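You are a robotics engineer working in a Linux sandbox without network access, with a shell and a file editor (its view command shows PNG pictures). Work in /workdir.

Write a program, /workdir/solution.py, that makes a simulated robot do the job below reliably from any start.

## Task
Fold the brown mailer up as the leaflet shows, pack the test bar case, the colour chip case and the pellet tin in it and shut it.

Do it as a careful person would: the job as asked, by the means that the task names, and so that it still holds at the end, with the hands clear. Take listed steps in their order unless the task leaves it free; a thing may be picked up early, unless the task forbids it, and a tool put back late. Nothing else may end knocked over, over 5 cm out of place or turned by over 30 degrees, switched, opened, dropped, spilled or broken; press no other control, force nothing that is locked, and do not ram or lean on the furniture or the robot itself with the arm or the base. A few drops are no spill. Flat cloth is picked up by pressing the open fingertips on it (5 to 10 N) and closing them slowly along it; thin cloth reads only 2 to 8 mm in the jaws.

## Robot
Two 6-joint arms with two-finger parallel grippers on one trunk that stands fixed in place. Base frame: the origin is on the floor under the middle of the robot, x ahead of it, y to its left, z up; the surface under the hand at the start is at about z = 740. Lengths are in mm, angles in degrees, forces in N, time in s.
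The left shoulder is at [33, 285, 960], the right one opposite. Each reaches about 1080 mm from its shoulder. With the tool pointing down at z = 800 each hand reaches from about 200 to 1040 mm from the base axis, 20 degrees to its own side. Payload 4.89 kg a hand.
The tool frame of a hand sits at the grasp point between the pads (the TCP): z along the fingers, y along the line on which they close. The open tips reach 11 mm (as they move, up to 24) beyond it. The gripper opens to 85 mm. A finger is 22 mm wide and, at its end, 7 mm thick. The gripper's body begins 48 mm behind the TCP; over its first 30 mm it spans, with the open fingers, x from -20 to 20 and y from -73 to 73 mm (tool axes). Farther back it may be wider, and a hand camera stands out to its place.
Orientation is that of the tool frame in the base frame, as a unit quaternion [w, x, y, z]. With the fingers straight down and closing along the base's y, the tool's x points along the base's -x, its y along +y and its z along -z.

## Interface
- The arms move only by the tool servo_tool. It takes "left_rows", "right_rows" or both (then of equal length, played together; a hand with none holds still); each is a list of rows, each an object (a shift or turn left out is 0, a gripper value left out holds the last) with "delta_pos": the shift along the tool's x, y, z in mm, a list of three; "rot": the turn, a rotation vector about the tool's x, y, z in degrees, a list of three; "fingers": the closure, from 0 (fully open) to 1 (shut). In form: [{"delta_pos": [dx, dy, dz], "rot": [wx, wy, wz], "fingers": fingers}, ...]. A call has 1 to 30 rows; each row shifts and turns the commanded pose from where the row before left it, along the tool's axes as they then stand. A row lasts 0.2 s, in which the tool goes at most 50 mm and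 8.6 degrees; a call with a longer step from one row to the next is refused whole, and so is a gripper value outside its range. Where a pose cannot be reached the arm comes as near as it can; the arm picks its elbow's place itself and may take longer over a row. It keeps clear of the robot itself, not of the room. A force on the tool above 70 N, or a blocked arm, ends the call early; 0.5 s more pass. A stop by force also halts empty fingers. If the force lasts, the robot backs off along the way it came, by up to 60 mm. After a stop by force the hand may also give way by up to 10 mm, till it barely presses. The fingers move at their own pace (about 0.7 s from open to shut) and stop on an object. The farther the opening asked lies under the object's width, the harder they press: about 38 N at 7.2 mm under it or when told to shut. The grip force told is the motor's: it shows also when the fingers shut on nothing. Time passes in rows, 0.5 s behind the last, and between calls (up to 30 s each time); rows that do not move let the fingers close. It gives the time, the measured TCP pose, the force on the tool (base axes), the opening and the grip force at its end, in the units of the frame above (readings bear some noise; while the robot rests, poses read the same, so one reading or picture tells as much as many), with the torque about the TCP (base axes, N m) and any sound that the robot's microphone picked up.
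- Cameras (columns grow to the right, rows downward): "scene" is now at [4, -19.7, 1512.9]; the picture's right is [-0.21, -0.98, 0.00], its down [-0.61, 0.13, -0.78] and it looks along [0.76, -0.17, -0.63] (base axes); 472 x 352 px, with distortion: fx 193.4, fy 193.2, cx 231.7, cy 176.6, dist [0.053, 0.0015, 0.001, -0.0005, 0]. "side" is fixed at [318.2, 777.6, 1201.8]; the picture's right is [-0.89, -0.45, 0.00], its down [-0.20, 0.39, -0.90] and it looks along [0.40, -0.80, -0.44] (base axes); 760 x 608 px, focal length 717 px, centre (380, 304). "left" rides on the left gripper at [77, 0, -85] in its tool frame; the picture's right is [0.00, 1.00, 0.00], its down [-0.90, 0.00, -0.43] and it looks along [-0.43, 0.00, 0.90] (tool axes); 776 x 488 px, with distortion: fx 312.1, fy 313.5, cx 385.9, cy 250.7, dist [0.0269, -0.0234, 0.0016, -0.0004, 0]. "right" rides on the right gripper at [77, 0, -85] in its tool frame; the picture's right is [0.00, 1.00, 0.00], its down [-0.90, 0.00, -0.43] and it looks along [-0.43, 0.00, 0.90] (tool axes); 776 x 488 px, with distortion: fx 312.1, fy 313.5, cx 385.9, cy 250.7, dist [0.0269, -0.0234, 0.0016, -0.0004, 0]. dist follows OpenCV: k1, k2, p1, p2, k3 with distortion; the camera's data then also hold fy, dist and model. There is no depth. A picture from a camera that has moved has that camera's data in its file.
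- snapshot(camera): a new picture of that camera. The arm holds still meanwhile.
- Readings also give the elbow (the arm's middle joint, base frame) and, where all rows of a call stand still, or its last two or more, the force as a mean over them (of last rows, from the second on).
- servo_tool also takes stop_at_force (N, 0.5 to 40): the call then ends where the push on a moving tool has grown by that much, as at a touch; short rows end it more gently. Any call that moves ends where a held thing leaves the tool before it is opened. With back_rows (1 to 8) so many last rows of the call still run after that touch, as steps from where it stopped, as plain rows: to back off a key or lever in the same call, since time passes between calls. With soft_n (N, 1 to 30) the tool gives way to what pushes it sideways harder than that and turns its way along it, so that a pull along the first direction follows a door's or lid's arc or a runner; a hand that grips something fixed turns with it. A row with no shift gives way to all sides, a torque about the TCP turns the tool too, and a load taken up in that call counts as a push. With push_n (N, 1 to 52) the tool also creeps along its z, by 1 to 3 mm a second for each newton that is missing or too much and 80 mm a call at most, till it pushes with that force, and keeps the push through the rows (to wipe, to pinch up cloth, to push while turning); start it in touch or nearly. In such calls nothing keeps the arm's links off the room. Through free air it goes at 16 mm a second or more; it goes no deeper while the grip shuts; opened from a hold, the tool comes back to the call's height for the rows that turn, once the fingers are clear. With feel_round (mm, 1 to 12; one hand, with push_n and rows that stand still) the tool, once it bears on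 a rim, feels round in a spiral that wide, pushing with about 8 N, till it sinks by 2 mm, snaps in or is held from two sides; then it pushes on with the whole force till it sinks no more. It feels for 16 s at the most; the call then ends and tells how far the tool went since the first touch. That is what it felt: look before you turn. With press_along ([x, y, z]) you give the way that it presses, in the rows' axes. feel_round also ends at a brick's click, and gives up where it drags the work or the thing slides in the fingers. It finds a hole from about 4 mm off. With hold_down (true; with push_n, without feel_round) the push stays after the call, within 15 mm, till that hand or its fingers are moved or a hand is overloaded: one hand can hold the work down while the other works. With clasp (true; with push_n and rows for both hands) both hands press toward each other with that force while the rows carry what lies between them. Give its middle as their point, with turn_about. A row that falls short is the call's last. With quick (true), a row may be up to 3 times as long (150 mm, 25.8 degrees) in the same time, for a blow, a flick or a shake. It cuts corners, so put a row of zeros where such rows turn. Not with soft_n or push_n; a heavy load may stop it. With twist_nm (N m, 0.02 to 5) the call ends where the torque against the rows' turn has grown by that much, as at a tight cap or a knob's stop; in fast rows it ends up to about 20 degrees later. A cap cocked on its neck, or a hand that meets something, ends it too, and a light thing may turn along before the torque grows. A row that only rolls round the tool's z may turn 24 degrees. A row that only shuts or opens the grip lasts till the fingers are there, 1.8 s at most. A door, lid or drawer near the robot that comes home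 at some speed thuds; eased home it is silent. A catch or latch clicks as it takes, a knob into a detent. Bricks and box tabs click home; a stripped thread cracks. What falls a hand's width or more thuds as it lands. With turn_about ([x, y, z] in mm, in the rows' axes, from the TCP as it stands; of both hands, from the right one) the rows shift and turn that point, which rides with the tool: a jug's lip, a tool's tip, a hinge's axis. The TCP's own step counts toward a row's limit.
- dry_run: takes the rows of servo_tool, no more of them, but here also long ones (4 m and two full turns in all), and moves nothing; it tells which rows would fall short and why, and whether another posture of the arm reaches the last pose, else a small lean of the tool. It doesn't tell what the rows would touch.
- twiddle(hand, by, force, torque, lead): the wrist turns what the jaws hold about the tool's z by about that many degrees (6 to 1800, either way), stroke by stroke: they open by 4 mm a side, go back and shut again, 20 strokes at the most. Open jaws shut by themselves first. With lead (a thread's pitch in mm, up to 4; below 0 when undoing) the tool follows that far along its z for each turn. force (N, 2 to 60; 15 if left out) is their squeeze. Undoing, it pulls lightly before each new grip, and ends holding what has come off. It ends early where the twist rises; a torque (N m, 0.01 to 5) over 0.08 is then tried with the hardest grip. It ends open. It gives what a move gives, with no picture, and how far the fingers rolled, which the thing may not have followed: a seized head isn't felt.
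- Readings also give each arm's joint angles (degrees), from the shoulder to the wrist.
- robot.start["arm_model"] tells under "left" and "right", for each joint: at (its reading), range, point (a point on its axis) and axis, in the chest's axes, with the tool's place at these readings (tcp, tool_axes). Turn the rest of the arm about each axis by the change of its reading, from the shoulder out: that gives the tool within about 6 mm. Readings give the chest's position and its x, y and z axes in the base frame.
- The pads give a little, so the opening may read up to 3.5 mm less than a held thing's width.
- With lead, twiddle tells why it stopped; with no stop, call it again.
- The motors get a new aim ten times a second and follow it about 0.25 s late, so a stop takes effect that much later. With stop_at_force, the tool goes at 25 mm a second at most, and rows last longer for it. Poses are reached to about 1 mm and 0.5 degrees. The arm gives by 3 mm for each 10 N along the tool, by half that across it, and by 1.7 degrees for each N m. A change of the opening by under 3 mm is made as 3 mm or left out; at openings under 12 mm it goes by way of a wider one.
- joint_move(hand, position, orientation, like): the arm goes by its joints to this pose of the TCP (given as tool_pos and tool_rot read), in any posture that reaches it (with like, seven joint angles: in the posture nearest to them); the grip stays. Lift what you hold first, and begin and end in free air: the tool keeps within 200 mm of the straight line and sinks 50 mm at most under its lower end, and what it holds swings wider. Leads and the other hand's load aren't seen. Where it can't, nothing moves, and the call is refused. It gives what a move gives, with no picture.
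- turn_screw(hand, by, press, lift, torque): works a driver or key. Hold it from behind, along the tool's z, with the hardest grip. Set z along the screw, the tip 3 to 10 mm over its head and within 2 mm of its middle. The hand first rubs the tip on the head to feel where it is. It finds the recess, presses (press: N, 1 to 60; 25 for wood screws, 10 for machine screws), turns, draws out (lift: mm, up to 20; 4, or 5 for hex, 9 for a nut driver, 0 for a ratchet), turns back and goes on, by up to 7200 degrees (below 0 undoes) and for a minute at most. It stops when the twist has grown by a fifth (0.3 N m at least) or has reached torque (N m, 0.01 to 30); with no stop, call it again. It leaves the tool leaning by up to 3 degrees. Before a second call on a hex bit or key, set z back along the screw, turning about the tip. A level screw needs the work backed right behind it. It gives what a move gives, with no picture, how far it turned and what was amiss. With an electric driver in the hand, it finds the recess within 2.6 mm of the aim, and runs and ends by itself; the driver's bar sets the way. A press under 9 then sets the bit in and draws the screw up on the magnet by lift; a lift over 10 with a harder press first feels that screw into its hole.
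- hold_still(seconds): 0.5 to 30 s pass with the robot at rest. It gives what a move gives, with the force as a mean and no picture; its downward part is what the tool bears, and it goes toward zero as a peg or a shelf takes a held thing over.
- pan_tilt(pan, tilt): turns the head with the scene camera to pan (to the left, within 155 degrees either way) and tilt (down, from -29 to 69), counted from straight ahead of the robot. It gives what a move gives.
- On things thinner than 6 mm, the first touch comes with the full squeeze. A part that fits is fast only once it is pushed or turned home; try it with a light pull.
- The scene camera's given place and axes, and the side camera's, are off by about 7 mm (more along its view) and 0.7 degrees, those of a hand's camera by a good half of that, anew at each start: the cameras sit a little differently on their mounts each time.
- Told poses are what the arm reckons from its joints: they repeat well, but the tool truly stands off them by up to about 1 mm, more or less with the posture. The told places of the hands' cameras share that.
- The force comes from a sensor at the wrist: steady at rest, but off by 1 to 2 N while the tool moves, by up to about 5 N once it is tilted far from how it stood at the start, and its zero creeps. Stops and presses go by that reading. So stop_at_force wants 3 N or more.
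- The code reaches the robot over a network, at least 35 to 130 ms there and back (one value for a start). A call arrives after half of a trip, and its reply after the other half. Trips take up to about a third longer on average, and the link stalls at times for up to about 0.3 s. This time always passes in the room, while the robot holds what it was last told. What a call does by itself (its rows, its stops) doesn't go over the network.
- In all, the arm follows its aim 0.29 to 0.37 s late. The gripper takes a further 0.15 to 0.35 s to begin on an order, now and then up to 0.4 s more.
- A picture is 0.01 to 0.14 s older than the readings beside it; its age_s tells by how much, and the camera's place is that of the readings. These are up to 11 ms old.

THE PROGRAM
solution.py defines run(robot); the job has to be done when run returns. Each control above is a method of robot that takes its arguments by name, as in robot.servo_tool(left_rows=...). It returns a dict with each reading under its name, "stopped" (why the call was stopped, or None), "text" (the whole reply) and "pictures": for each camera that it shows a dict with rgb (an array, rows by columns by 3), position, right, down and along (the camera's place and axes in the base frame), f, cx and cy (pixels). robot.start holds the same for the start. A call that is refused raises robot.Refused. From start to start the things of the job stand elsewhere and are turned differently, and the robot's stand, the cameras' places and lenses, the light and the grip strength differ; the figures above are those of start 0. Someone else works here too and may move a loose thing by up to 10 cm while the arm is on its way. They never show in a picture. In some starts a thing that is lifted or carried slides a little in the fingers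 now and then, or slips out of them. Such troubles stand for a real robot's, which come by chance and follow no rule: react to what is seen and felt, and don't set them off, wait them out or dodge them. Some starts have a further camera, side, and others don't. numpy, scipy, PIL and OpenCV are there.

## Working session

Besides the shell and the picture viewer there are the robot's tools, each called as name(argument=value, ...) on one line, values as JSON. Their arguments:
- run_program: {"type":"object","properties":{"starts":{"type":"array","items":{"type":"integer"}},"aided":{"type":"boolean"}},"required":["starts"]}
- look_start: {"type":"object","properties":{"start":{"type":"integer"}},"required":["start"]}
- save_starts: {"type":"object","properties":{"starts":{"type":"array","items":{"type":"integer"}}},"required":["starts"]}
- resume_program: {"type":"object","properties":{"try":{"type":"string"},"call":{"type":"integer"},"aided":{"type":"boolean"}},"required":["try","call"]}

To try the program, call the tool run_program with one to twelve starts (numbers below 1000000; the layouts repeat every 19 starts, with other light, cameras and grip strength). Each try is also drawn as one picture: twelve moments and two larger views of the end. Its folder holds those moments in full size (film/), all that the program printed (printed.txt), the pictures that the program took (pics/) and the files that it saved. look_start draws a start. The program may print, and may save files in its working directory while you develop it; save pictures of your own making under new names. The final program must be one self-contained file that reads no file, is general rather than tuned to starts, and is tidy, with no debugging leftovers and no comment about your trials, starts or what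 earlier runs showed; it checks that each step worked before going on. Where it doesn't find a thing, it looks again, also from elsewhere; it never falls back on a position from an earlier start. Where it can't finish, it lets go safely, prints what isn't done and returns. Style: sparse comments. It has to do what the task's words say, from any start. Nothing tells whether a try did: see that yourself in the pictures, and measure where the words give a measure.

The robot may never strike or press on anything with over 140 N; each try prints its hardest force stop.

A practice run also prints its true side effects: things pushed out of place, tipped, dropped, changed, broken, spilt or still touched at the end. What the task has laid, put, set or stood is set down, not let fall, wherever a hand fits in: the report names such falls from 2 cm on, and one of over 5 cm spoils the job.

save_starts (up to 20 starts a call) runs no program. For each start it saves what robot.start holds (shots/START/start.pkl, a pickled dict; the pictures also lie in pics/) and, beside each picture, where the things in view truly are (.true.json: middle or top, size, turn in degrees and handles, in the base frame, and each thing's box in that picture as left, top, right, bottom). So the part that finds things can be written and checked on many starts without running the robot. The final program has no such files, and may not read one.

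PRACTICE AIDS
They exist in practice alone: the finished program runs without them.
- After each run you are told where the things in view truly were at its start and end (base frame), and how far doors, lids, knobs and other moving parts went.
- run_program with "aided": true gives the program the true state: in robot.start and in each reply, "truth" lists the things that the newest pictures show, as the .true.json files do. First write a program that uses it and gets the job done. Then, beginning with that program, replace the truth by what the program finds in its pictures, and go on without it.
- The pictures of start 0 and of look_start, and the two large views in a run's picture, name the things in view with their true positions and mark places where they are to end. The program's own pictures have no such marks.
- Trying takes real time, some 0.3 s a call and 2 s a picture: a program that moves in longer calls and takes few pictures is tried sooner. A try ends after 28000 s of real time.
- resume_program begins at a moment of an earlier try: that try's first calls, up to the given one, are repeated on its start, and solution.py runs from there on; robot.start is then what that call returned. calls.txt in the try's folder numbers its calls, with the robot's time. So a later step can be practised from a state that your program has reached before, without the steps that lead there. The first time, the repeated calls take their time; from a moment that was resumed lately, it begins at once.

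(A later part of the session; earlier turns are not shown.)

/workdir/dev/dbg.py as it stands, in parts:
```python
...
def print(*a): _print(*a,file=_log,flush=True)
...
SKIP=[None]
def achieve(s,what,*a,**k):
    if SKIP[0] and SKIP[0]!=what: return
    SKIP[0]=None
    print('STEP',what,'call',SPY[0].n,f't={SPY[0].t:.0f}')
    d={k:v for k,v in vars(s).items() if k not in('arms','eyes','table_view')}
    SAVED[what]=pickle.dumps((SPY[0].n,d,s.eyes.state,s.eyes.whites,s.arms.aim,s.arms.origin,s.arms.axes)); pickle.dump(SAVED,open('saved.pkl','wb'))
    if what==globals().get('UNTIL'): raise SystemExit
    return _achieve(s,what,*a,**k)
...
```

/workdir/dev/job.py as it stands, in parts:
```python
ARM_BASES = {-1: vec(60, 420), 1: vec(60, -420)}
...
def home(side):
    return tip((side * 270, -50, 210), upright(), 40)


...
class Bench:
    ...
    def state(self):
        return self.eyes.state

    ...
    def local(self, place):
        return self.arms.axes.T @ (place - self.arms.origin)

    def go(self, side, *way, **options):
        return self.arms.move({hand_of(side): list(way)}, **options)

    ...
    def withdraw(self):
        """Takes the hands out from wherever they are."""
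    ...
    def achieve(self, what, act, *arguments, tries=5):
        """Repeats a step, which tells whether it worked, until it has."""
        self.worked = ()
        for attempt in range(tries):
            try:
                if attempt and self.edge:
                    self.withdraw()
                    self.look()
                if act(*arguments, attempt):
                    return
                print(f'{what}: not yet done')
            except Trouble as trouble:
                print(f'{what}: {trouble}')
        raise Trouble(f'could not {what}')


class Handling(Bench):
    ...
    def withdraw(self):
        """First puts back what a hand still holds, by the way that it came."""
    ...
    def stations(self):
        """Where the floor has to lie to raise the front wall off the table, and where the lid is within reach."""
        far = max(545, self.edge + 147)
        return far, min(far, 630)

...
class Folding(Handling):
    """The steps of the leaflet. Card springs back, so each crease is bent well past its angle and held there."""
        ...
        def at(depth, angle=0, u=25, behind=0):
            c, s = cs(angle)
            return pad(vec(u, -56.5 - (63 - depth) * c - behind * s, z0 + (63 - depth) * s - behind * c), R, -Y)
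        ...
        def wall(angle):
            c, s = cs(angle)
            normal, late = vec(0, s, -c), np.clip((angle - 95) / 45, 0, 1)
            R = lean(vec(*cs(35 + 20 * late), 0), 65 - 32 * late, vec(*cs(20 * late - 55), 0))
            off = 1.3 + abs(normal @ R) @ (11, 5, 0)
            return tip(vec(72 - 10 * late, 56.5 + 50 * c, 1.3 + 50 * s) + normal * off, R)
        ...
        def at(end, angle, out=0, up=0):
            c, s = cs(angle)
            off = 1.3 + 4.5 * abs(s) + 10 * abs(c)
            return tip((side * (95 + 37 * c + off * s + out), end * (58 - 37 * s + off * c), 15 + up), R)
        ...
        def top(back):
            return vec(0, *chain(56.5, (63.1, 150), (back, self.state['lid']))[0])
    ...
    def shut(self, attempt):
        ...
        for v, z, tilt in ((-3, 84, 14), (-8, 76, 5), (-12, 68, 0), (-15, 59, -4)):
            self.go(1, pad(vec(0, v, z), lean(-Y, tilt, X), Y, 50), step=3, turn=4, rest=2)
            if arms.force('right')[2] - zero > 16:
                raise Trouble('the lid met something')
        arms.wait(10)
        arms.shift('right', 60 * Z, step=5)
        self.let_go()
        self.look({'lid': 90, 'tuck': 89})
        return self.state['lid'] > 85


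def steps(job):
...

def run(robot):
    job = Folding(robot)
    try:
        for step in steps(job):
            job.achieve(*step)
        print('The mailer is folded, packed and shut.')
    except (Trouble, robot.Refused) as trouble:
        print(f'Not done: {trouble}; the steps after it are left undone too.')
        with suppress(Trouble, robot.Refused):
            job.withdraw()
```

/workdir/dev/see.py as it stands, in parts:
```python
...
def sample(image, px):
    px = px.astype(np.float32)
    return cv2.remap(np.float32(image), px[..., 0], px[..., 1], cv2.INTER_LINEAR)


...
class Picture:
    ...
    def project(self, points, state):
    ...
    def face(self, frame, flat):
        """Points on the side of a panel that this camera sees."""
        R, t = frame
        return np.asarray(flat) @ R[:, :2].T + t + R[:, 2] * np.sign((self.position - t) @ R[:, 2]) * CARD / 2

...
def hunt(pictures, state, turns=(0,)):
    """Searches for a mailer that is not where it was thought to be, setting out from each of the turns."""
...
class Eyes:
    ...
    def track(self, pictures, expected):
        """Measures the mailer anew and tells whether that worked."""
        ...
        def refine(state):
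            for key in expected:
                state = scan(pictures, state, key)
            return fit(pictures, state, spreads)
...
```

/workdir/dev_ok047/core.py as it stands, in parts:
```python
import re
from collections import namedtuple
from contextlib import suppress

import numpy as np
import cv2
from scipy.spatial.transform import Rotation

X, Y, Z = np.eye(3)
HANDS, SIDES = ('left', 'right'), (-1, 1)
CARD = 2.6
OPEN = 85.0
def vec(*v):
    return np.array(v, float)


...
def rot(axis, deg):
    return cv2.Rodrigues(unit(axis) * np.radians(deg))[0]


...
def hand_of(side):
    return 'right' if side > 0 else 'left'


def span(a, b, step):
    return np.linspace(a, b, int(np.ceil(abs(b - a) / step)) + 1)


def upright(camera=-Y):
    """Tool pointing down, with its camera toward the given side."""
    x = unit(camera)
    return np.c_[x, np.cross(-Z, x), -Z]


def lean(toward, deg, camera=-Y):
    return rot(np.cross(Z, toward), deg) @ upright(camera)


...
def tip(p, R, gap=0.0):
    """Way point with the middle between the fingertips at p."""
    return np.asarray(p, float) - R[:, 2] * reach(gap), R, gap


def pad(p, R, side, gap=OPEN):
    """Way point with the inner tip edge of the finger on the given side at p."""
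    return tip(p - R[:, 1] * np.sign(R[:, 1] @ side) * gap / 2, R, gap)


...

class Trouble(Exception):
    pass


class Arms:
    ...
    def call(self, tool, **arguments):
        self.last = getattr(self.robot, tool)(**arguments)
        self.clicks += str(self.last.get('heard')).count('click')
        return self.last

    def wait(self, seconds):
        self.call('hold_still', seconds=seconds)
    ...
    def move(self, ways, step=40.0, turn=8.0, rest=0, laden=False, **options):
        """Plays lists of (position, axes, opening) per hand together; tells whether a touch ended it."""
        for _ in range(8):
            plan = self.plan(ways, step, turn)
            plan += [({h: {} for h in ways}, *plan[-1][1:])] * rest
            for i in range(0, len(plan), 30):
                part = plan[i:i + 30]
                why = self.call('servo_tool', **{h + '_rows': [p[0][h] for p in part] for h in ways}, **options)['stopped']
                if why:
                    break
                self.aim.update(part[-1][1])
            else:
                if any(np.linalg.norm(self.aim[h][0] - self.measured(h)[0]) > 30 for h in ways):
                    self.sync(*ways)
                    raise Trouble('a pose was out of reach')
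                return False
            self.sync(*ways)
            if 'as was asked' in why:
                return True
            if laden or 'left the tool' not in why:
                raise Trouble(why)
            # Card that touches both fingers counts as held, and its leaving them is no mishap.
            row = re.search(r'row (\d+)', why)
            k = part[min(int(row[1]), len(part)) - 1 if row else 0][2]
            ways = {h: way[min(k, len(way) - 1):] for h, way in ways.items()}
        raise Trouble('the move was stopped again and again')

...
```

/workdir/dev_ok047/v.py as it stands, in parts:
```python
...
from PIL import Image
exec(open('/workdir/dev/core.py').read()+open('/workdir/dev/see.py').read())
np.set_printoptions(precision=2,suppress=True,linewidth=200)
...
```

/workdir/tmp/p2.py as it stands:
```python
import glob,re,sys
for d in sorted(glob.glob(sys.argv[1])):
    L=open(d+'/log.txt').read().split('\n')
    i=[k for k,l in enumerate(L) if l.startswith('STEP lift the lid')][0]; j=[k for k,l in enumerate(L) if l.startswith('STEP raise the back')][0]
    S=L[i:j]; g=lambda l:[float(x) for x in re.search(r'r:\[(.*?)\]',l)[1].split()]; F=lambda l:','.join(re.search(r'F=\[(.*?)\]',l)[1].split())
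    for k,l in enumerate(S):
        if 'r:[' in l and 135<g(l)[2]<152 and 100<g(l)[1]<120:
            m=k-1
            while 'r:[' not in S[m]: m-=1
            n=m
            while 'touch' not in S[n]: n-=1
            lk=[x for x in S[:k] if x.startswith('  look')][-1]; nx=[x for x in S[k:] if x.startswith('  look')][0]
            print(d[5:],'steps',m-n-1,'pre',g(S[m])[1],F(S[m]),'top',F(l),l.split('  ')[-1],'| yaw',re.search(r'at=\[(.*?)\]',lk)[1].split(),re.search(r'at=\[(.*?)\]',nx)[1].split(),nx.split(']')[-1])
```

```bash
cd /workdir; cat tmp/p1.py; python3 tmp/p1.py 'runs/048*' 2>&1 | tail -30;  python3 tmp/p2.py 'runs/048*' | tail -14
```

```text
import glob,re
for d in sorted(glob.glob('runs/04[46]*')):
    L=open(d+'/log.txt').read().split('\n')
    for side in ('right','left'):
        i=[k for k,l in enumerate(L) if l.startswith(f'STEP lock the {side}')]
        if not i: continue
        S=[l for l in L[i[0]:i[0]+40] if f'{side} inner=' in l and f'{side} top=' in l and l.startswith('   c')]
        g=lambda l,k:int(re.search(f'{side} {k}=(-?\d+)',l)[1])
        S=[l for l in S if g(l,'top')>60][1:4]
        print(d[5:],side[0],' | '.join(f"{re.search(r':\[(.*?)\]',l)[1].split()[0]} F={','.join(re.search(r'F=\[(.*?)\]',l)[1].split())} o={re.search(r'o=([\d.]+)',l)[1]} {g(l,'top')}/{g(l,'top')+g(l,'inner')}" for l in S))
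044_start34 r 94.6 F=-4.5,0.3,-5. o=12.9 71/175 | 96. F=0.8,-0.3,-2. o=9.5 70/180 | 96.4 F=0.8,-1.3,6.3 o=9.5 81/181
044_start34 l -95.6 F=2.8,0.6,-6.5 o=13.9 72/174 | -96.8 F=-1.,3.4,-5.5 o=10.5 69/178 | -96.7 F=-4.2,-0.9,8.8 o=10.5 69/178
044_start35 r 94.2 F=-3.9,1.2,-5.6 o=13.3 71/174 | 95.6 F=0.4,2.5,-2.6 o=9.9 69/179 | 95.8 F=1.,-1.3,7.9 o=9.5 80/180
044_start35 l -94.5 F=5.2,2.9,-6.3 o=13.6 71/174 | -96.1 F=-1.8,-1.2,-4.9 o=9.5 71/180 | -96.1 F=-1.5,-1.6,8. o=9.5 80/180
044_start36 r 95.7 F=-0.9,-2.4,0.2 o=9.2 71/180 | 95.7 F=-1.2,-1.7,-2.1 o=9.2 71/180 | 95.7 F=-1.2,-2.6,-0.3 o=9.2 72/180
044_start36 l -94.7 F=4.1,0.3,-3.8 o=12.5 70/175 | -95.3 F=1.5,-1.5,-0.9 o=10.6 69/178 | -95.4 F=-0.4,-0.8,7.4 o=9.9 69/179
046_start38 r 96.2 F=-0.3,-1.2,-4.7 o=11.3 70/178 | 97. F=1.9,2.,-3.4 o=9.8 71/180 | 97. F=1.9,-1.5,12. o=9.8 80/180
046_start38 l -95.3 F=2.7,0.5,-6.3 o=10.9 70/178 | -95.9 F=0.8,-1.,-7.2 o=9.4 70/180 | -95.8 F=-1.3,-5.4,9.9 o=9.8 77/180
046_start39 r 95.8 F=0.4,0.2,-0.8 o=20.8 78/179 | 95.6 F=-0.2,0.2,-0.6 o=11.2 79/180 | 95.8 F=-0.1,-0.5,-0.6 o=9.6 80/180
046_start39 l -95.5 F=1.2,-0.4,-8.4 o=13.3 71/175 | -96.8 F=-3.3,-1.4,-7.3 o=10.5 69/178 | -97. F=-3.8,-3.1,9.4 o=9.6 80/181
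046_start40 r 95.3 F=-2.,-0.8,-4.7 o=12.3 70/176 | 96.3 F=3.,1.4,-3.1 o=9.3 70/180 | 96.1 F=4.,-2.6,12.8 o=9.6 78/180
046_start40 l -94.7 F=2.7,-0.1,-4.8 o=12.3 70/175 | -95.9 F=-1.9,1.2,-1.9 o=9.3 71/181 | -95.7 F=-2.8,-2.8,12.5 o=9.6 80/180
046_start41 r 96.3 F=0.,3.6,-6.8 o=12.2 70/176 | 97.4 F=2.6,-0.,-6.4 o=9.4 70/180 | 97.1 F=4.4,-4.6,10.8 o=9.4 78/180
046_start41 l -95.9 F=-1.4,-3.1,0.9 o=11.5 70/177 | -95.9 F=-1.,-2.1,-0.9 o=11.5 70/177 | -97. F=-3.9,-3.2,0.5 o=9.4 73/180
046_start42 r 95.4 F=0.3,1.9,-6.5 o=13.2 71/174 | 96.4 F=2.8,-1.2,-4.9 o=10.8 69/177 | 96.6 F=3.8,-2.,7.7 o=10.4 69/178
046_start42 l -92.8 F=9.,2.4,-4.8 o=12.8 71/175 | -94. F=5.,2.,-3.4 o=9.6 71/180 | -94.2 F=2.5,0.5,5.9 o=9.6 80/180
046_start43 r 95.4 F=2.4,0.9,1.1 o=11.6 77/180 | 95.9 F=1.,0.2,0.5 o=11.1 77/179 | 96.5 F=3.1,-0.9,3.1 o=9.7 79/181
046_start43 l -95.3 F=-0.4,-0.8,0.4 o=11.1 79/180 | -95.5 F=-0.1,-0.,0.6 o=10.8 79/179 | -95.9 F=0.3,2.9,0.1 o=9.7 80/180
046_start48 r 95.9 F=0.2,0.6,1. o=15.5 69/178 | 95.1 F=-0.6,0.7,1.1 o=11.2 69/178 | 95.1 F=-2.9,3.5,0.3 o=9.2 71/181
046_start48 l -95.8 F=0.,-0.3,-1.1 o=14.4 78/179 | -96. F=-0.7,0.3,-0.9 o=10.4 78/179 | -96.1 F=-3.4,-2.2,1.5 o=9.7 80/180
046_start49 r 94.3 F=-2.6,0.9,-5.9 o=13.0 71/175 | 95.9 F=2.2,1.2,-5.2 o=9.4 70/180 | 95.6 F=4.3,-3.1,11.4 o=9.7 80/180
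046_start49 l -96.3 F=-1.7,2.4,-8.4 o=9.7 70/180 | -96.4 F=-0.3,2.8,-7.8 o=9.7 70/180 | -96.3 F=-1.9,-0.9,7.9 o=9.7 80/180
046_start50 r 95.1 F=2.4,-0.9,-7.7 o=10.4 69/178 | 95.6 F=2.4,-1.7,-7.4 o=9.2 71/181 | 95.6 F=3.1,-6.1,10.1 o=9.2 71/180
046_start50 l -94.2 F=0.4,0.5,-0.3 o=13.2 69/178 | -95.4 F=1.5,0.6,-0.2 o=10.8 69/178 | -95.5 F=0.,-1.5,0. o=9.6 71/180
046_start52 r 90.1 F=3.5,-1.9,4. o=34.8 94/146 | 96.4 F=3.2,-0.3,1.1 o=10.8 69/178 | 96.1 F=5.,-1.2,2.5 o=11.1 69/178
046_start52 l -95.3 F=-2.4,2.1,-7.2 o=12.0 70/176 | -96.2 F=-5.1,1.5,-5. o=9.6 70/180 | -96.3 F=-4.3,-0.5,11.6 o=9.6 73/181
046_start56 r 95.5 F=0.4,-0.8,-5.3 o=12.4 70/176 | 96.6 F=3.,-1.2,-4.2 o=9.6 69/180 | 96.4 F=3.9,-3.4,11.5 o=9.6 72/180
046_start56 l -94.1 F=6.8,0.8,-3.3 o=12.1 70/176 | -95.6 F=3.,1.1,-1.9 o=9.6 72/180 | -95.7 F=2.4,-3.2,13.1 o=9.6 80/180
046_start57 r 95.8 F=-1.7,-0.8,-4.8 o=11.5 70/177 | 96.6 F=1.4,3.,-3.9 o=9.2 71/181 | 96.5 F=2.8,-1.,11. o=9.5 80/180
046_start57 l -94.3 F=3.1,-1.2,-3.9 o=12.0 70/177 | -95.3 F=0.6,2.1,-1.5 o=9.2 71/180 | -95.2 F=-0.7,-0.7,10.7 o=9.5 81/181
048_start59 steps 3 pre 176.8 -0.6,9.8,-0.1 top 2.9,6.,4.3 back=43 lid=14 | yaw ['547.1', '-2.', '-88.'] ['547.4', '-2.2', '-88.2']  back=14/16 lid=2/-0
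048_start60 steps 3 pre 177.6 0.6,11.5,-0.1 top 2.3,5.4,2.6 back=44 lid=14 | yaw ['549.3', '-6.2', '-89.9'] ['549.5', '-6.8', '-90.2']  back=16/16 lid=0/-0
048_start61 steps 3 pre 176.0 1.,10.3,0.6 top 2.7,5.4,4.9 back=43 lid=15 | yaw ['635.', '0.9', '-90.'] ['635.3', '0.9', '-90.3']  back=14/16 lid=1/-0
048_start62 steps 2 pre 177.4 -0.5,11.1,-0.3 top 1.5,5.,3.4 back=44 lid=14 | yaw ['634.1', '0.2', '-90.1'] ['634.4', '0.1', '-90.4']  back=15/16 lid=1/-0
048_start63 steps 4 pre 176.3 0.1,10.2,0.5 top 0.5,4.7,4.2 back=43 lid=15 | yaw ['634.7', '0.6', '-90.2'] ['635.', '0.5', '-90.6']  back=15/16 lid=1/-0
048_start64 steps 4 pre 175.8 1.5,10.6,0.3 top 2.5,5.1,3.8 back=39 lid=21 | yaw ['568.2', '10.8', '-90.6'] ['568.6', '10.7', '-90.9']  back=14/14 lid=7/7
048_start65 steps 2 pre 177.2 1.9,8.6,-0.3 top 2.6,3.5,3.1 back=45 lid=13 | yaw ['634.1', '-0.5', '-89.6'] ['634.9', '-1.', '-89.9']  back=16/16 lid=1/-0
048_start66 steps 3 pre 176.9 1.1,10.9,-0.8 top 2.5,5.1,4.4 back=44 lid=14 | yaw ['572.2', '2.7', '-92.9'] ['572.4', '2.4', '-93.2']  back=15/16 lid=1/0
048_start68 steps 2 pre 177.7 0.7,10.6,0.3 top 2.7,4.2,3.2 back=44 lid=14 | yaw ['566.', '-3.', '-88.2'] ['566.2', '-3.1', '-88.6']  back=16/16 lid=1/0
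048_start69 steps 3 pre 176.8 -0.5,11.5,1.5 top -0.5,5.2,4.5 back=43 lid=15 | yaw ['633.8', '0.1', '-90.2'] ['634.3', '-0.3', '-90.6']  back=15/16 lid=1/-0
048_start70 steps 4 pre 177.1 1.4,11.7,0.4 top 2.5,6.2,3.5 back=40 lid=20 | yaw ['617.3', '-8.7', '-88.5'] ['617.4', '-9.2', '-88.8']  back=14/15 lid=7/6
048_start74 steps 2 pre 177.1 -0.1,10.8,-0.2 top 2.5,5.,3.8 back=44 lid=14 | yaw ['618.7', '2.1', '-89.3'] ['619.', '1.8', '-89.6']  back=15/16 lid=1/-0
```

```bash
cd /workdir; grep -h "lid=.* tuck=" runs/04[4-9]*/log.txt runs/050*/log.txt | grep "look" | grep -o "lid=\(8\|9\)[0-9][/0-9]* tuck=[/0-9]*" | sort | uniq -c
python3 - <<'E'
def edit(f,*pairs):
    s=open(f).read()
    for a,b in pairs:
        assert s.count(a)==1,(s.count(a),a); s=s.replace(a,b)
    open(f,'w').write(s)
edit('dev/core.py',
("import re\n",'"""Folds the brown mailer, packs the two cases and the tin in it and shuts it. Lengths in mm, angles in degrees."""\nimport re\n'),
("import numpy as np\nimport cv2\n","import cv2\nimport numpy as np\n"),
("""        self.last = getattr(self.robot, tool)(**arguments)
""","""        try:
            self.last = getattr(self.robot, tool)(**arguments)
        except self.robot.Refused as refusal:
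            raise Trouble(str(refusal)) from refusal
"""),
("class Trouble(Exception):\n    pass\n",'class Trouble(Exception):\n    """A step went wrong and may be tried again."""\n'))
s=open('dev/job.py').read()
a=s.index('def run(robot):')
s=s[:a]+'''def run(robot):
    job = Folding(robot)
    plan = steps(job)
    for what, *step in plan:
        if not job.achieve(what, *step):
            print('Not done:', '; '.join([what, *(later[0] for later in plan)]))
            with suppress(Trouble):
                job.withdraw()
            return
    print('The mailer is folded, packed and shut.')
'''
open('dev/job.py','w').write(s)
edit('dev/job.py',
('''        """Repeats a step, which tells whether it worked, until it has."""''','''        """Repeats a step until its own check says that it worked; tells whether it ever did."""'''),
("""                if act(*arguments, attempt):
                    return
""","""                if act(*arguments, attempt):
                    return True
"""),
("        raise Trouble(f'could not {what}')\n","        return False\n"),
("max(545, self.edge + 147)","max(545, (self.edge or 0) + 147)"),
("        return self.state['lid'] > 85\n","        return self.state['lid'] > 85 and self.state['tuck'] > 70\n"))
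edit('dev/dbg.py',("if SKIP[0] and SKIP[0]!=what: return\n","if SKIP[0] and SKIP[0]!=what: return True\n"))
E
./B final; python3 -m pyflakes solution.py 2>&1 | head; python3 - <<'E'
import ast,re
s=open('/workdir/solution.py').read(); t=ast.parse(s)
names=[n.name for n in ast.walk(t) if isinstance(n,(ast.FunctionDef,ast.ClassDef))]+[x.id for n in ast.walk(t) if isinstance(n,ast.Assign) for tt in n.targets for x in ast.walk(tt) if isinstance(x,ast.Name)]
print([n for n in set(names) if len(re.findall(r'\b'+n+r'\b',s))<2]); print(len(s.split('\n')),max(map(len,s.split('\n'))),sum(len(l)>120 for l in s.split('\n')))
for f in ast.walk(t):
    if isinstance(f,ast.FunctionDef):
        used={x.id for x in ast.walk(f) if isinstance(x,ast.Name) and isinstance(x.ctx,ast.Load)}
        un=[a.arg for a in f.args.args if a.arg not in used and a.arg not in('self','attempt')]+[x.id for x in ast.walk(f) if isinstance(x,ast.Name) and isinstance(x.ctx,ast.Store) and x.id not in used and x.id!='_']
        if un: print(f.name,un)
E
awk 'length>120{print NR": "$0}' solution.py; grep -n "#" solution.py
```

```text
      1 lid=80/78 tuck=100
      1 lid=81/79 tuck=100
      1 lid=90 tuck=89
      1 lid=91 tuck=89
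      1 lid=91/91 tuck=89/88
      1 lid=92 tuck=15
      1 lid=92 tuck=76
     17 lid=92 tuck=89
      1 lid=93 tuck=5
     10 lid=93 tuck=89
      1 lid=93/78 tuck=89
python3.13: No module named pyflakes
['run']
1370 138 18
157:                 why = self.call('servo_tool', **{h + '_rows': [p[0][h] for p in part] for h in ways}, **options)['stopped']
385:             return np.concatenate([(picture.project(picture.face(frames[name], rows[:, :2]), state) * rows[:, 2:4]).sum(1)
386:                                    - rows[:, 4] for picture, (found, _) in zip(pictures, edges) for name, rows in found.items()])
397:     return sum(np.count_nonzero(mask & picture.table) - np.count_nonzero(mask & picture.card) for picture, mask in masks)
435:                 around = [rated(middle + d * shift, yaw + d * spin) for d in (-size, size) for shift, spin in ((X, 0), (Y, 0), (0, 0.25))]
500:         wanted = [top * (w - w[top].mean()) / w[top].std() / top.sum() for w in (0.6 * paper - 0.7 * band - 0.7 * text, 1.0 * band)]
501:         return np.prod([np.maximum(cv2.filter2D(layer, -1, w), 0) / s for layer, w, s in zip(layers, wanted, spreads)], 0)
518:     """Rough places of the things to pack: the bluest spot, the greenest, and a grey one that is darker than the table."""
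575:             state, share = max((state, share), refine(hunt(pictures, guess, range(-50, 51, 25))), key=lambda result: result[1])
587:     ('base', 200, 0), ('front', 120, -87), ('back', 120, 87), ('back', 113, 186), ('back', 50, 258), ('front', 55, -90))]
675:         self.arms.move({hand_of(side): [home(side)] * bool(self.edge) + [(self.local(vec(450, -side * 410, 1110)), R, OPEN)]
887:         return min(np.linalg.norm(outline - ((place - middle) @ rot(Z, yaw))[:2], axis=1).min() for middle, yaw in poses)
898:             empty = (sample(view.table, view.project(patch, self.state)) > 0.5) | (np.linalg.norm(patch - place, axis=-1) < 70)
925:                 good &= (track[:, 0] > max(self.edge + 30, 410)) & (np.linalg.norm(track[:, :2] - ARM_BASES[side], axis=1) < 875)
1089:                 self.go(side, *(tip((side * u, end * v, z), R) for u, v, z in ((205, 135, 80), (128, 135, 15), (128, 80, 15))),
1106:             R = lean(out, 4 + max(slope - 12, 0) / 2) @ upright().T @ rot(out, np.clip(2.5 * (slope - 2), 0, 22)) @ upright()
1193:             way = [tip(top(back) + (side * u, -12, 0), lean(side * X, 60)) for back, u in [(backs[0], 180), *((b, 60) for b in backs)]]
1316:             way = [(0, 55), (10, 70), (20, 84), (30, 96), (38, 105), (44, 112), (50, 116), (55, 118), (60, 118), (64, 116)]
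171:            # Card that touches both fingers counts as held, and its leaving them is no mishap.
463:        # Thin strips go, for the labels of the other things have a blue band.
471:    # What the case covers both at its foot and at its top is its footprint.
585:# Places on small panels, where a fingertip has the best hold for sliding the blank.
816:            # Leaning toward its camera keeps the back of the hand off the open lid.
942:        # The fingertips creep on the card, so it follows them only in part.
1157:            # A wall that is rolled but not locked may have sprung outward.
1161:        # The tabs drag on the floor from here on, so the finger slides up the wall as it pushes.
1207:        # Only on the diagonal do the fingers find room round the tin.
```

```bash
cd /workdir; grep -H "lid=9[23] tuck=\(15\|5\|76\)\|lid=93/78\|lid=8[01]/7" runs/04[4-9]*/log.txt | cut -c1-200; grep -H -B1 "^The mailer" runs/048*/log.txt | grep look | cut -c1-170
```

```text
runs/044_start31/log.txt:  look #397 q=0.71 at=[634.5   0.8 -89.8] err=[ 0.5 -1.2  0.2] lid=93/78 tuck=89 LI=90/86 LWg=89/97 RBE=85/90
runs/044_start35/log.txt:  look #395 q=0.79 at=[637.9  -0.6 -89.6] err=[-0.1 -0.6  0.4] lid=92 tuck=76 LBE=84/90 LWg=86/91 RBE=84/90
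runs/046_start42/log.txt:  look #437 q=0.60 at=[ 620.1   -8.9 -103.3] err=[-1.9  2.1 -0.3] lid=80/78 tuck=100 LBE=83/90 RBE=85/108 RT=89/46 RI=90/77 RWg=89/-31
runs/046_start42/log.txt:  look #445 q=0.60 at=[ 621.8  -12.4 -103.1] err=[-2.2  1.6 -0.1] lid=81/79 tuck=100 LBE=83/90 RBE=85/112 RT=89/47 RI=90/77 RWg=89/-31
runs/046_start50/log.txt:  look #431 q=0.89 at=[635.8   0.4 -90.1] err=[-1.2  0.4 -0.1] lid=92 tuck=15 LBE=84/90 LWg=84/89 RBE=84/90
runs/049_start69/log.txt:  look #462 q=0.85 at=[637.8  -1.4 -90.1] err=[ 0.8  0.6 -0.1] lid=93 tuck=5 LBE=84/90 RBE=84/90
runs/048_start59/log.txt-  look #443 q=0.87 at=[550.5  -3.5 -87.9] err=[ 0.5 -0.5  0.1] lid=92 tuck=89 LBE=83/90 RBE=85/90
runs/048_start60/log.txt-  look #411 q=0.90 at=[554.3  -9.7 -90.3] err=[ 0.3  0.3 -0.3] lid=93 tuck=89 LBE=85/90 RBE=85/90
runs/048_start61/log.txt-  look #419 q=0.77 at=[637.9  -0.8 -89.9] err=[ 0.9 -0.8  0.1] lid=93 tuck=89 LBE=85/90
runs/048_start62/log.txt-  look #429 q=0.88 at=[632.9  -1.9 -89.9] err=[-0.1  1.1  0.1] lid=93 tuck=89 LBE=85/90 RBE=84/90
runs/048_start63/log.txt-  look #455 q=0.82 at=[640.8  -1.  -90.8] err=[ 1.8 -0.   0.2] lid=92 tuck=89 LBE=83/90 RBE=83/90
runs/048_start64/log.txt-  look #438 q=0.80 at=[576.4  11.8 -91.4] err=[ 0.4 -0.2  0.6] lid=92 tuck=89 LBE=85/90 LI=90/86 RBE=85/90
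runs/048_start65/log.txt-  look #466 q=0.86 at=[640.7  -2.3 -89.7] err=[-0.3 -1.3 -0.7] lid=92 tuck=89 LBE=83/90 RBE=83/90
runs/048_start66/log.txt-  look #413 q=0.80 at=[574.8   1.5 -92.3] err=[-0.2 -0.5 -0.3] lid=92 tuck=89 LBE=85/90 RBE=85/90
runs/048_start68/log.txt-  look #419 q=0.80 at=[571.5  -3.5 -88.4] err=[-0.5  0.5 -0.4] lid=91 tuck=89 LBE=84/90 RBE=84/90
runs/048_start70/log.txt-  look #448 q=0.82 at=[631.4  -9.  -88.6] err=[ 0.4 -1.  -0.6] lid=92 tuck=89 LBE=83/90 RBE=85/90
runs/048_start74/log.txt-  look #451 q=0.77 at=[621.2  -0.6 -89.8] err=[ 0.2 -0.6  0.2] lid=92 tuck=89 LBE=84/90 RBE=85/90
```

```bash
cd /workdir; python3 - <<'E'
def edit(f,*pairs):
    s=open(f).read()
    for a,b in pairs:
        assert s.count(a)==1,(s.count(a),a); s=s.replace(a,b)
    open(f,'w').write(s)
edit('dev/core.py',
("""                why = self.call('servo_tool', **{h + '_rows': [p[0][h] for p in part] for h in ways}, **options)['stopped']
""","""                rows = {h + '_rows': [p[0][h] for p in part] for h in ways}
                why = self.call('servo_tool', **rows, **options)['stopped']
"""))
edit('dev/see.py',
("""            return np.concatenate([(picture.project(picture.face(frames[name], rows[:, :2]), state) * rows[:, 2:4]).sum(1)
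                                   - rows[:, 4] for picture, (found, _) in zip(pictures, edges) for name, rows in found.items()])
""","""            return np.concatenate([
                (picture.project(picture.face(frames[name], rows[:, :2]), state) * rows[:, 2:4]).sum(1) - rows[:, 4]
                for picture, (found, _) in zip(pictures, edges) for name, rows in found.items()])
"""),
("""    return sum(np.count_nonzero(mask & picture.table) - np.count_nonzero(mask & picture.card) for picture, mask in masks)
""","""    return sum(np.count_nonzero(mask & picture.table) - np.count_nonzero(mask & picture.card)
               for picture, mask in masks)
"""),
("""for d in (-size, size) for shift, spin in ((X, 0), (Y, 0), (0, 0.25))]""","""for d in (-size, size)
                          for shift, spin in ((X, 0), (Y, 0), (0, 0.25))]"""),
("""        wanted = [top * (w - w[top].mean()) / w[top].std() / top.sum() for w in (0.6 * paper - 0.7 * band - 0.7 * text, 1.0 * band)]
        return np.prod([np.maximum(cv2.filter2D(layer, -1, w), 0) / s for layer, w, s in zip(layers, wanted, spreads)], 0)
""","""        patterns = 0.6 * paper - 0.7 * band - 0.7 * text, 1.0 * band
        wanted = [top * (w - w[top].mean()) / w[top].std() / top.sum() for w in patterns]
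        return np.prod([np.maximum(cv2.filter2D(layer, -1, w), 0) / s
                        for layer, w, s in zip(layers, wanted, spreads)], 0)
"""),
("the bluest spot, the greenest, and a grey one that is darker than the table.","the bluest spot, the greenest, and a grey one darker than the table."),
("""            state, share = max((state, share), refine(hunt(pictures, guess, range(-50, 51, 25))), key=lambda result: result[1])
""","""            other = refine(hunt(pictures, guess, range(-50, 51, 25)))
            state, share = max((state, share), other, key=lambda result: result[1])
"""))
edit('dev/job.py',
(" and self.state['tuck'] > 70",""),
("""    ('base', 200, 0), ('front', 120, -87), ('back', 120, 87), ('back', 113, 186), ('back', 50, 258), ('front', 55, -90))]
""","""    ('base', 200, 0), ('front', 120, -87), ('back', 120, 87),
    ('back', 113, 186), ('back', 50, 258), ('front', 55, -90))]
"""),
("""        self.arms.move({hand_of(side): [home(side)] * bool(self.edge) + [(self.local(vec(450, -side * 410, 1110)), R, OPEN)]
                        for side in SIDES}, rest=1)
""","""        aside = {side: (self.local(vec(450, -side * 410, 1110)), R, OPEN) for side in SIDES}
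        self.arms.move({hand_of(side): [home(side)] * bool(self.edge) + [aside[side]] for side in SIDES}, rest=1)
"""),
("""[:2], axis=1).min() for middle, yaw in poses)""","""[:2], axis=1).min()
                   for middle, yaw in poses)"""),
("""            empty = (sample(view.table, view.project(patch, self.state)) > 0.5) | (np.linalg.norm(patch - place, axis=-1) < 70)
""","""            empty = sample(view.table, view.project(patch, self.state)) > 0.5
            empty |= np.linalg.norm(patch - place, axis=-1) < 70
"""),
("""                good &= (track[:, 0] > max(self.edge + 30, 410)) & (np.linalg.norm(track[:, :2] - ARM_BASES[side], axis=1) < 875)
""","""                good &= track[:, 0] > max(self.edge + 30, 410)
                good &= np.linalg.norm(track[:, :2] - ARM_BASES[side], axis=1) < 875
"""),
("""                self.go(side, *(tip((side * u, end * v, z), R) for u, v, z in ((205, 135, 80), (128, 135, 15), (128, 80, 15))),
                        *(at(end, a) for a in span(0, 149, 10)))
""","""                way = [tip((side * u, end * v, z), R) for u, v, z in ((205, 135, 80), (128, 135, 15), (128, 80, 15))]
                self.go(side, *way, *(at(end, a) for a in span(0, 149, 10)))
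"""),
("""            R = lean(out, 4 + max(slope - 12, 0) / 2) @ upright().T @ rot(out, np.clip(2.5 * (slope - 2), 0, 22)) @ upright()
            return pad(vec(side * r, 0, z - CARD / 2 + z0), R, out)
""","""            tilt, roll = 4 + max(slope - 12, 0) / 2, np.clip(2.5 * (slope - 2), 0, 22)
            R = rot(np.cross(Z, out), tilt) @ rot(out, roll) @ upright()
            return pad(vec(side * r, 0, z - CARD / 2 + z0), R, out)
"""),
("""            way = [tip(top(back) + (side * u, -12, 0), lean(side * X, 60)) for back, u in [(backs[0], 180), *((b, 60) for b in backs)]]
""","""            way = [tip(top(back) + (side * u, -12, 0), lean(side * X, 60))
                   for back, u in [(backs[0], 180), *((b, 60) for b in backs)]]
"""),
("""            way = [(0, 55), (10, 70), (20, 84), (30, 96), (38, 105), (44, 112), (50, 116), (55, 118), (60, 118), (64, 116)]
""","""            # Angles of the lid and the tuck, bent so far that the tuck passes behind the front wall.
            way = [(0, 55), (10, 70), (20, 84), (30, 96), (38, 105),
                   (44, 112), (50, 116), (55, 118), (60, 118), (64, 116)]
"""))
E
./B final; awk 'length>120{print NR": "$0}' solution.py; python3 - <<'E'
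exec(open('/workdir/solution.py').read())
out=X;print(np.allclose(lean(out,9)@upright().T@rot(out,12)@upright(), rot(np.cross(Z,out),9)@rot(out,12)@upright()))
E
sed -n '/def parking/,/def put_aside/p' solution.py; cp solution.py final_v1.py; rm -rf dev_ok052; cp -r dev dev_ok052
```

```text
True
    def parking(self, name, place):
        side, view = self.side_for(place), self.table_view
        spots = grid((self.edge + 210, -side * 400), 131, 121, 20, place[2]).reshape(-1, 3)
        for spot in sorted(spots, key=lambda spot: np.linalg.norm(spot - place)):
            patch = grid(spot - self.bias, 70, 70, 10, spot[2])
            empty = sample(view.table, view.project(patch, self.state)) > 0.5
            empty |= np.linalg.norm(patch - place, axis=-1) < 70
            apart = all(np.linalg.norm(spot - other) > 140 for key, other in self.places.items() if key != name)
            if apart and empty.mean() > 0.9 and not self.in_the_way(name, spot, 90):
                return spot
        raise Trouble(f'no free place for the {name}')

    def put_aside(self, name, attempt):
```

run_program(starts=[101,102,103,104,105,106,107,108,109,110,111,112])

```text
start 101: the program ran to its end; ended at 1127 s after 463 calls; force stops 0; side effects: none; picture: runs/052_start101/film.png
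truly, at the start (base frame, mm): brown mailer middle [704.0, 81.0, 741.0], turned -105.0 degrees; test bar case middle [737.0, 376.0, 749.0], turned 59.0 degrees; brown mailer inside top [708.0, 80.0, 743.0], turned -105.0 degrees; colour chip case middle [880.0, 384.0, 748.0], turned 151.0 degrees; pellet tin middle [916.0, -157.0, 749.0], turned 161.0 degrees; brown mailer right inner wall middle [651.0, -111.0, 741.0], turned to 0.0 degrees (shut 90.0, open 0.0); brown mailer right wall top middle [660.0, -78.0, 741.0], turned to 0.0 degrees (shut 90.0, open 0.0); brown mailer right outer wall middle [670.0, -44.0, 741.0], turned to -0.0 degrees (shut 90.0, open 0.0); brown mailer left front ear middle [652.0, 220.0, 741.0], turned to -0.0 degrees (shut 90.0, open 0.0); brown mailer left inner wall middle [756.0, 273.0, 741.0], turned to 0.0 degrees (shut 90.0, open 0.0); brown mailer right back ear middle [756.0, -58.0, 741.0], turned to 0.0 degrees (shut 90.0, open 0.0); brown mailer left wall top middle [747.0, 240.0, 741.0], turned to 0.0 degrees (shut 90.0, open 0.0); brown mailer right front ear middle [589.0, -12.0, 741.0], turned to -0.0 degrees (shut 90.0, open 0.0); brown mailer left outer wall middle [738.0, 206.0, 741.0], turned to -0.0 degrees (shut 90.0, open 0.0); brown mailer right lid wing middle [843.0, -72.0, 741.0], turned to 0.0 degrees (shut 90.0, open 0.0); brown mailer front wall middle [619.0, 104.0, 741.0], turned to 0.0 degrees (shut 90.0, open 0.0)
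truly, at the end (base frame, mm): brown mailer middle [640.0, 0.0, 741.0], turned -91.0 degrees; test bar case middle [644.0, 52.0, 752.0], turned 1.0 degrees; brown mailer inside top [644.0, -1.0, 743.0], turned -91.0 degrees; colour chip case middle [642.0, -49.0, 751.0], turned 178.0 degrees; pellet tin middle [639.0, 4.0, 752.0], turned 80.0 degrees; brown mailer right wall top middle [639.0, -96.0, 804.0], turned to 91.7 degrees (shut 90.0, open 0.0); brown mailer left wall top middle [641.0, 95.0, 804.0], turned to 92.5 degrees (shut 90.0, open 0.0); brown mailer right lid wing middle [640.0, -88.0, 779.0], turned to 89.0 degrees (shut 90.0, open 0.0); brown mailer left lid wing middle [642.0, 87.0, 779.0], turned to 89.0 degrees (shut 90.0, open 0.0); brown mailer right back ear middle [669.0, -96.0, 771.0], turned to 89.5 degrees (shut 90.0, open 0.0); brown mailer left back ear middle [672.0, 94.0, 771.0], turned to 89.5 degrees (shut 90.0, open 0.0); brown mailer right outer wall middle [638.0, -99.0, 773.0], turned to 89.6 degrees (shut 90.0, open 0.0); brown mailer left outer wall middle [642.0, 98.0, 773.0], turned to 89.6 degrees (shut 90.0, open 0.0); brown mailer right inner wall middle [639.0, -92.0, 773.0], turned to 87.7 degrees (shut 90.0, open 0.0); brown mailer left inner wall middle [641.0, 91.0, 773.0], turned to 86.9 degrees (shut 90.0, open 0.0); brown mailer right front ear middle [607.0, -95.0, 772.0], turned to 89.5 degrees (shut 90.0, open 0.0)
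truly, parts that move: brown mailer right inner wall turns from 90 (shut) to 0 (open) degrees: 0 at the start, 0 to 110.7 on the way, 87.7 at the end; brown mailer right wall top turns from 90 (shut) to 0 (open) degrees: 0 at the start, -0.2 to 95.9 on the way, 91.7 at the end; brown mailer right outer wall turns from 90 (shut) to 0 (open) degrees: -0 at the start, -0 to 90.4 on the way, 89.6 at the end; brown mailer left front ear turns from 90 (shut) to 0 (open) degrees: -0 at the start, -64.1 to 150.8 on the way, 89.5 at the end; brown mailer left inner wall turns from 90 (shut) to 0 (open) degrees: 0 at the start, 0 to 108 on the way, 86.9 at the end; brown mailer right back ear turns from 90 (shut) to 0 (open) degrees: 0 at the start, -44.9 to 149.8 on the way, 89.5 at the end; brown mailer left wall top turns from 90 (shut) to 0 (open) degrees: 0 at the start, -1.4 to 98.2 on the way, 92.5 at the end; brown mailer right front ear turns from 90 (shut) to 0 (open) degrees: -0 at the start, -64.1 to 147.3 on the way, 89.5 at the end
pack the pellet tin: stopped in row 14 (right hand): the held thing left the tool; the commanded pose is now the measured one
The mailer is folded, packed and shut.

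start 102: the program ran to its end; ended at 1044 s after 409 calls; force stops 0; side effects: none; picture: runs/052_start102/film.png
truly, at the start (base frame, mm): brown mailer middle [598.0, 109.0, 741.0], turned -101.0 degrees; test bar case middle [501.0, 490.0, 749.0], turned -125.0 degrees; brown mailer inside top [601.0, 108.0, 743.0], turned -101.0 degrees; colour chip case middle [783.0, 301.0, 748.0], turned 97.0 degrees; pellet tin middle [708.0, -163.0, 749.0], turned 6.0 degrees; brown mailer right wall top middle [565.0, -53.0, 741.0], turned to 0.0 degrees (shut 90.0, open 0.0); brown mailer right back ear middle [659.0, -26.0, 741.0], turned to 0.0 degrees (shut 90.0, open 0.0); brown mailer right inner wall middle [558.0, -87.0, 741.0], turned to 0.0 degrees (shut 90.0, open 0.0); brown mailer right outer wall middle [572.0, -19.0, 741.0], turned to -0.0 degrees (shut 90.0, open 0.0); brown mailer left inner wall middle [637.0, 304.0, 741.0], turned to 0.0 degrees (shut 90.0, open 0.0); brown mailer left wall top middle [630.0, 270.0, 741.0], turned to 0.0 degrees (shut 90.0, open 0.0); brown mailer left front ear middle [536.0, 243.0, 741.0], turned to -0.0 degrees (shut 90.0, open 0.0); brown mailer right lid wing middle [747.0, -34.0, 741.0], turned to 0.0 degrees (shut 90.0, open 0.0); brown mailer left outer wall middle [623.0, 236.0, 741.0], turned to -0.0 degrees (shut 90.0, open 0.0); brown mailer right front ear middle [489.0, 8.0, 741.0], turned to -0.0 degrees (shut 90.0, open 0.0); brown mailer back wall middle [684.0, 91.0, 741.0], turned to -0.0 degrees (shut 90.0, open 0.0)
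truly, at the end (base frame, mm): brown mailer middle [581.0, 10.0, 741.0], turned -91.0 degrees; test bar case middle [587.0, 63.0, 752.0], turned 180.0 degrees; brown mailer inside top [585.0, 10.0, 743.0], turned -91.0 degrees; colour chip case middle [583.0, -39.0, 751.0], turned 178.0 degrees; pellet tin middle [580.0, 14.0, 752.0], turned -45.0 degrees; brown mailer right wall top middle [579.0, -85.0, 804.0], turned to 92.6 degrees (shut 90.0, open 0.0); brown mailer left wall top middle [582.0, 105.0, 804.0], turned to 91.9 degrees (shut 90.0, open 0.0); brown mailer right lid wing middle [580.0, -77.0, 779.0], turned to 89.4 degrees (shut 90.0, open 0.0); brown mailer right back ear middle [610.0, -86.0, 771.0], turned to 89.5 degrees (shut 90.0, open 0.0); brown mailer left lid wing middle [583.0, 97.0, 779.0], turned to 89.1 degrees (shut 90.0, open 0.0); brown mailer right outer wall middle [579.0, -89.0, 773.0], turned to 89.6 degrees (shut 90.0, open 0.0); brown mailer left back ear middle [613.0, 105.0, 771.0], turned to 89.5 degrees (shut 90.0, open 0.0); brown mailer left outer wall middle [582.0, 109.0, 773.0], turned to 89.6 degrees (shut 90.0, open 0.0); brown mailer right inner wall middle [580.0, -81.0, 773.0], turned to 86.8 degrees (shut 90.0, open 0.0); brown mailer left inner wall middle [582.0, 101.0, 773.0], turned to 87.4 degrees (shut 90.0, open 0.0); brown mailer right front ear middle [548.0, -85.0, 772.0], turned to 89.5 degrees (shut 90.0, open 0.0)
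truly, parts that move: brown mailer right wall top turns from 90 (shut) to 0 (open) degrees: 0 at the start, -0.1 to 95.5 on the way, 92.6 at the end; brown mailer right back ear turns from 90 (shut) to 0 (open) degrees: 0 at the start, -50.9 to 149.4 on the way, 89.5 at the end; brown mailer right inner wall turns from 90 (shut) to 0 (open) degrees: 0 at the start, 0 to 102.1 on the way, 86.8 at the end; brown mailer right outer wall turns from 90 (shut) to 0 (open) degrees: -0 at the start, -0 to 90.4 on the way, 89.6 at the end; brown mailer left inner wall turns from 90 (shut) to 0 (open) degrees: 0 at the start, 0 to 110.1 on the way, 87.4 at the end; brown mailer left wall top turns from 90 (shut) to 0 (open) degrees: 0 at the start, -1.5 to 98.1 on the way, 91.9 at the end; brown mailer left front ear turns from 90 (shut) to 0 (open) degrees: -0 at the start, -61.4 to 151 on the way, 89.5 at the end; brown mailer right lid wing turns from 90 (shut) to 0 (open) degrees: 0 at the start, -10.5 to 154.4 on the way, 89.4 at the end
The mailer is folded, packed and shut.

start 103: the program ran to its end; ended at 1085 s after 439 calls; force stops 0; side effects: none; picture: runs/052_start103/film.png
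truly, at the start (base frame, mm): brown mailer middle [689.0, -80.0, 741.0], turned -53.0 degrees; test bar case middle [776.0, 378.0, 749.0], turned 14.0 degrees; brown mailer inside top [692.0, -77.0, 743.0], turned -53.0 degrees; colour chip case middle [688.0, 234.0, 748.0], turned 148.0 degrees; pellet tin middle [729.0, -347.0, 749.0], turned -116.0 degrees; brown mailer right front ear middle [691.0, -227.0, 741.0], turned to -0.0 degrees (shut 90.0, open 0.0); brown mailer front wall middle [619.0, -132.0, 741.0], turned to 0.0 degrees (shut 90.0, open 0.0); brown mailer right outer wall middle [767.0, -183.0, 741.0], turned to -0.0 degrees (shut 90.0, open 0.0); brown mailer left front ear middle [547.0, -36.0, 741.0], turned to -0.0 degrees (shut 90.0, open 0.0); brown mailer right wall top middle [788.0, -211.0, 741.0], turned to 0.0 degrees (shut 90.0, open 0.0); brown mailer right inner wall middle [808.0, -239.0, 741.0], turned to 0.0 degrees (shut 90.0, open 0.0); brown mailer left inner wall middle [569.0, 80.0, 741.0], turned to 0.0 degrees (shut 90.0, open 0.0); brown mailer left lid wing middle [762.0, 114.0, 741.0], turned to 0.0 degrees (shut 90.0, open 0.0); brown mailer left outer wall middle [611.0, 24.0, 741.0], turned to -0.0 degrees (shut 90.0, open 0.0); brown mailer left back ear middle [686.0, 68.0, 741.0], turned to 0.0 degrees (shut 90.0, open 0.0); brown mailer left wall top middle [590.0, 52.0, 741.0], turned to 0.0 degrees (shut 90.0, open 0.0)
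truly, at the end (base frame, mm): brown mailer middle [642.0, -3.0, 741.0], turned -89.0 degrees; test bar case middle [645.0, 50.0, 752.0], turned 1.0 degrees; brown mailer inside top [646.0, -2.0, 743.0], turned -89.0 degrees; colour chip case middle [645.0, -51.0, 751.0], turned 179.0 degrees; pellet tin middle [642.0, 1.0, 752.0], turned -160.0 degrees; brown mailer right wall top middle [644.0, -98.0, 804.0], turned to 91.6 degrees (shut 90.0, open 0.0); brown mailer left wall top middle [641.0, 93.0, 804.0], turned to 91.3 degrees (shut 90.0, open 0.0); brown mailer right lid wing middle [645.0, -90.0, 779.0], turned to 89.0 degrees (shut 90.0, open 0.0); brown mailer right back ear middle [675.0, -97.0, 771.0], turned to 89.5 degrees (shut 90.0, open 0.0); brown mailer right outer wall middle [644.0, -101.0, 773.0], turned to 89.6 degrees (shut 90.0, open 0.0); brown mailer left lid wing middle [642.0, 85.0, 779.0], turned to 89.0 degrees (shut 90.0, open 0.0); brown mailer left back ear middle [672.0, 93.0, 771.0], turned to 89.5 degrees (shut 90.0, open 0.0); brown mailer right inner wall middle [644.0, -94.0, 773.0], turned to 87.8 degrees (shut 90.0, open 0.0); brown mailer left outer wall middle [641.0, 96.0, 773.0], turned to 89.6 degrees (shut 90.0, open 0.0); brown mailer left inner wall middle [641.0, 89.0, 773.0], turned to 88.1 degrees (shut 90.0, open 0.0); brown mailer right front ear middle [612.0, -98.0, 772.0], turned to 89.5 degrees (shut 90.0, open 0.0)
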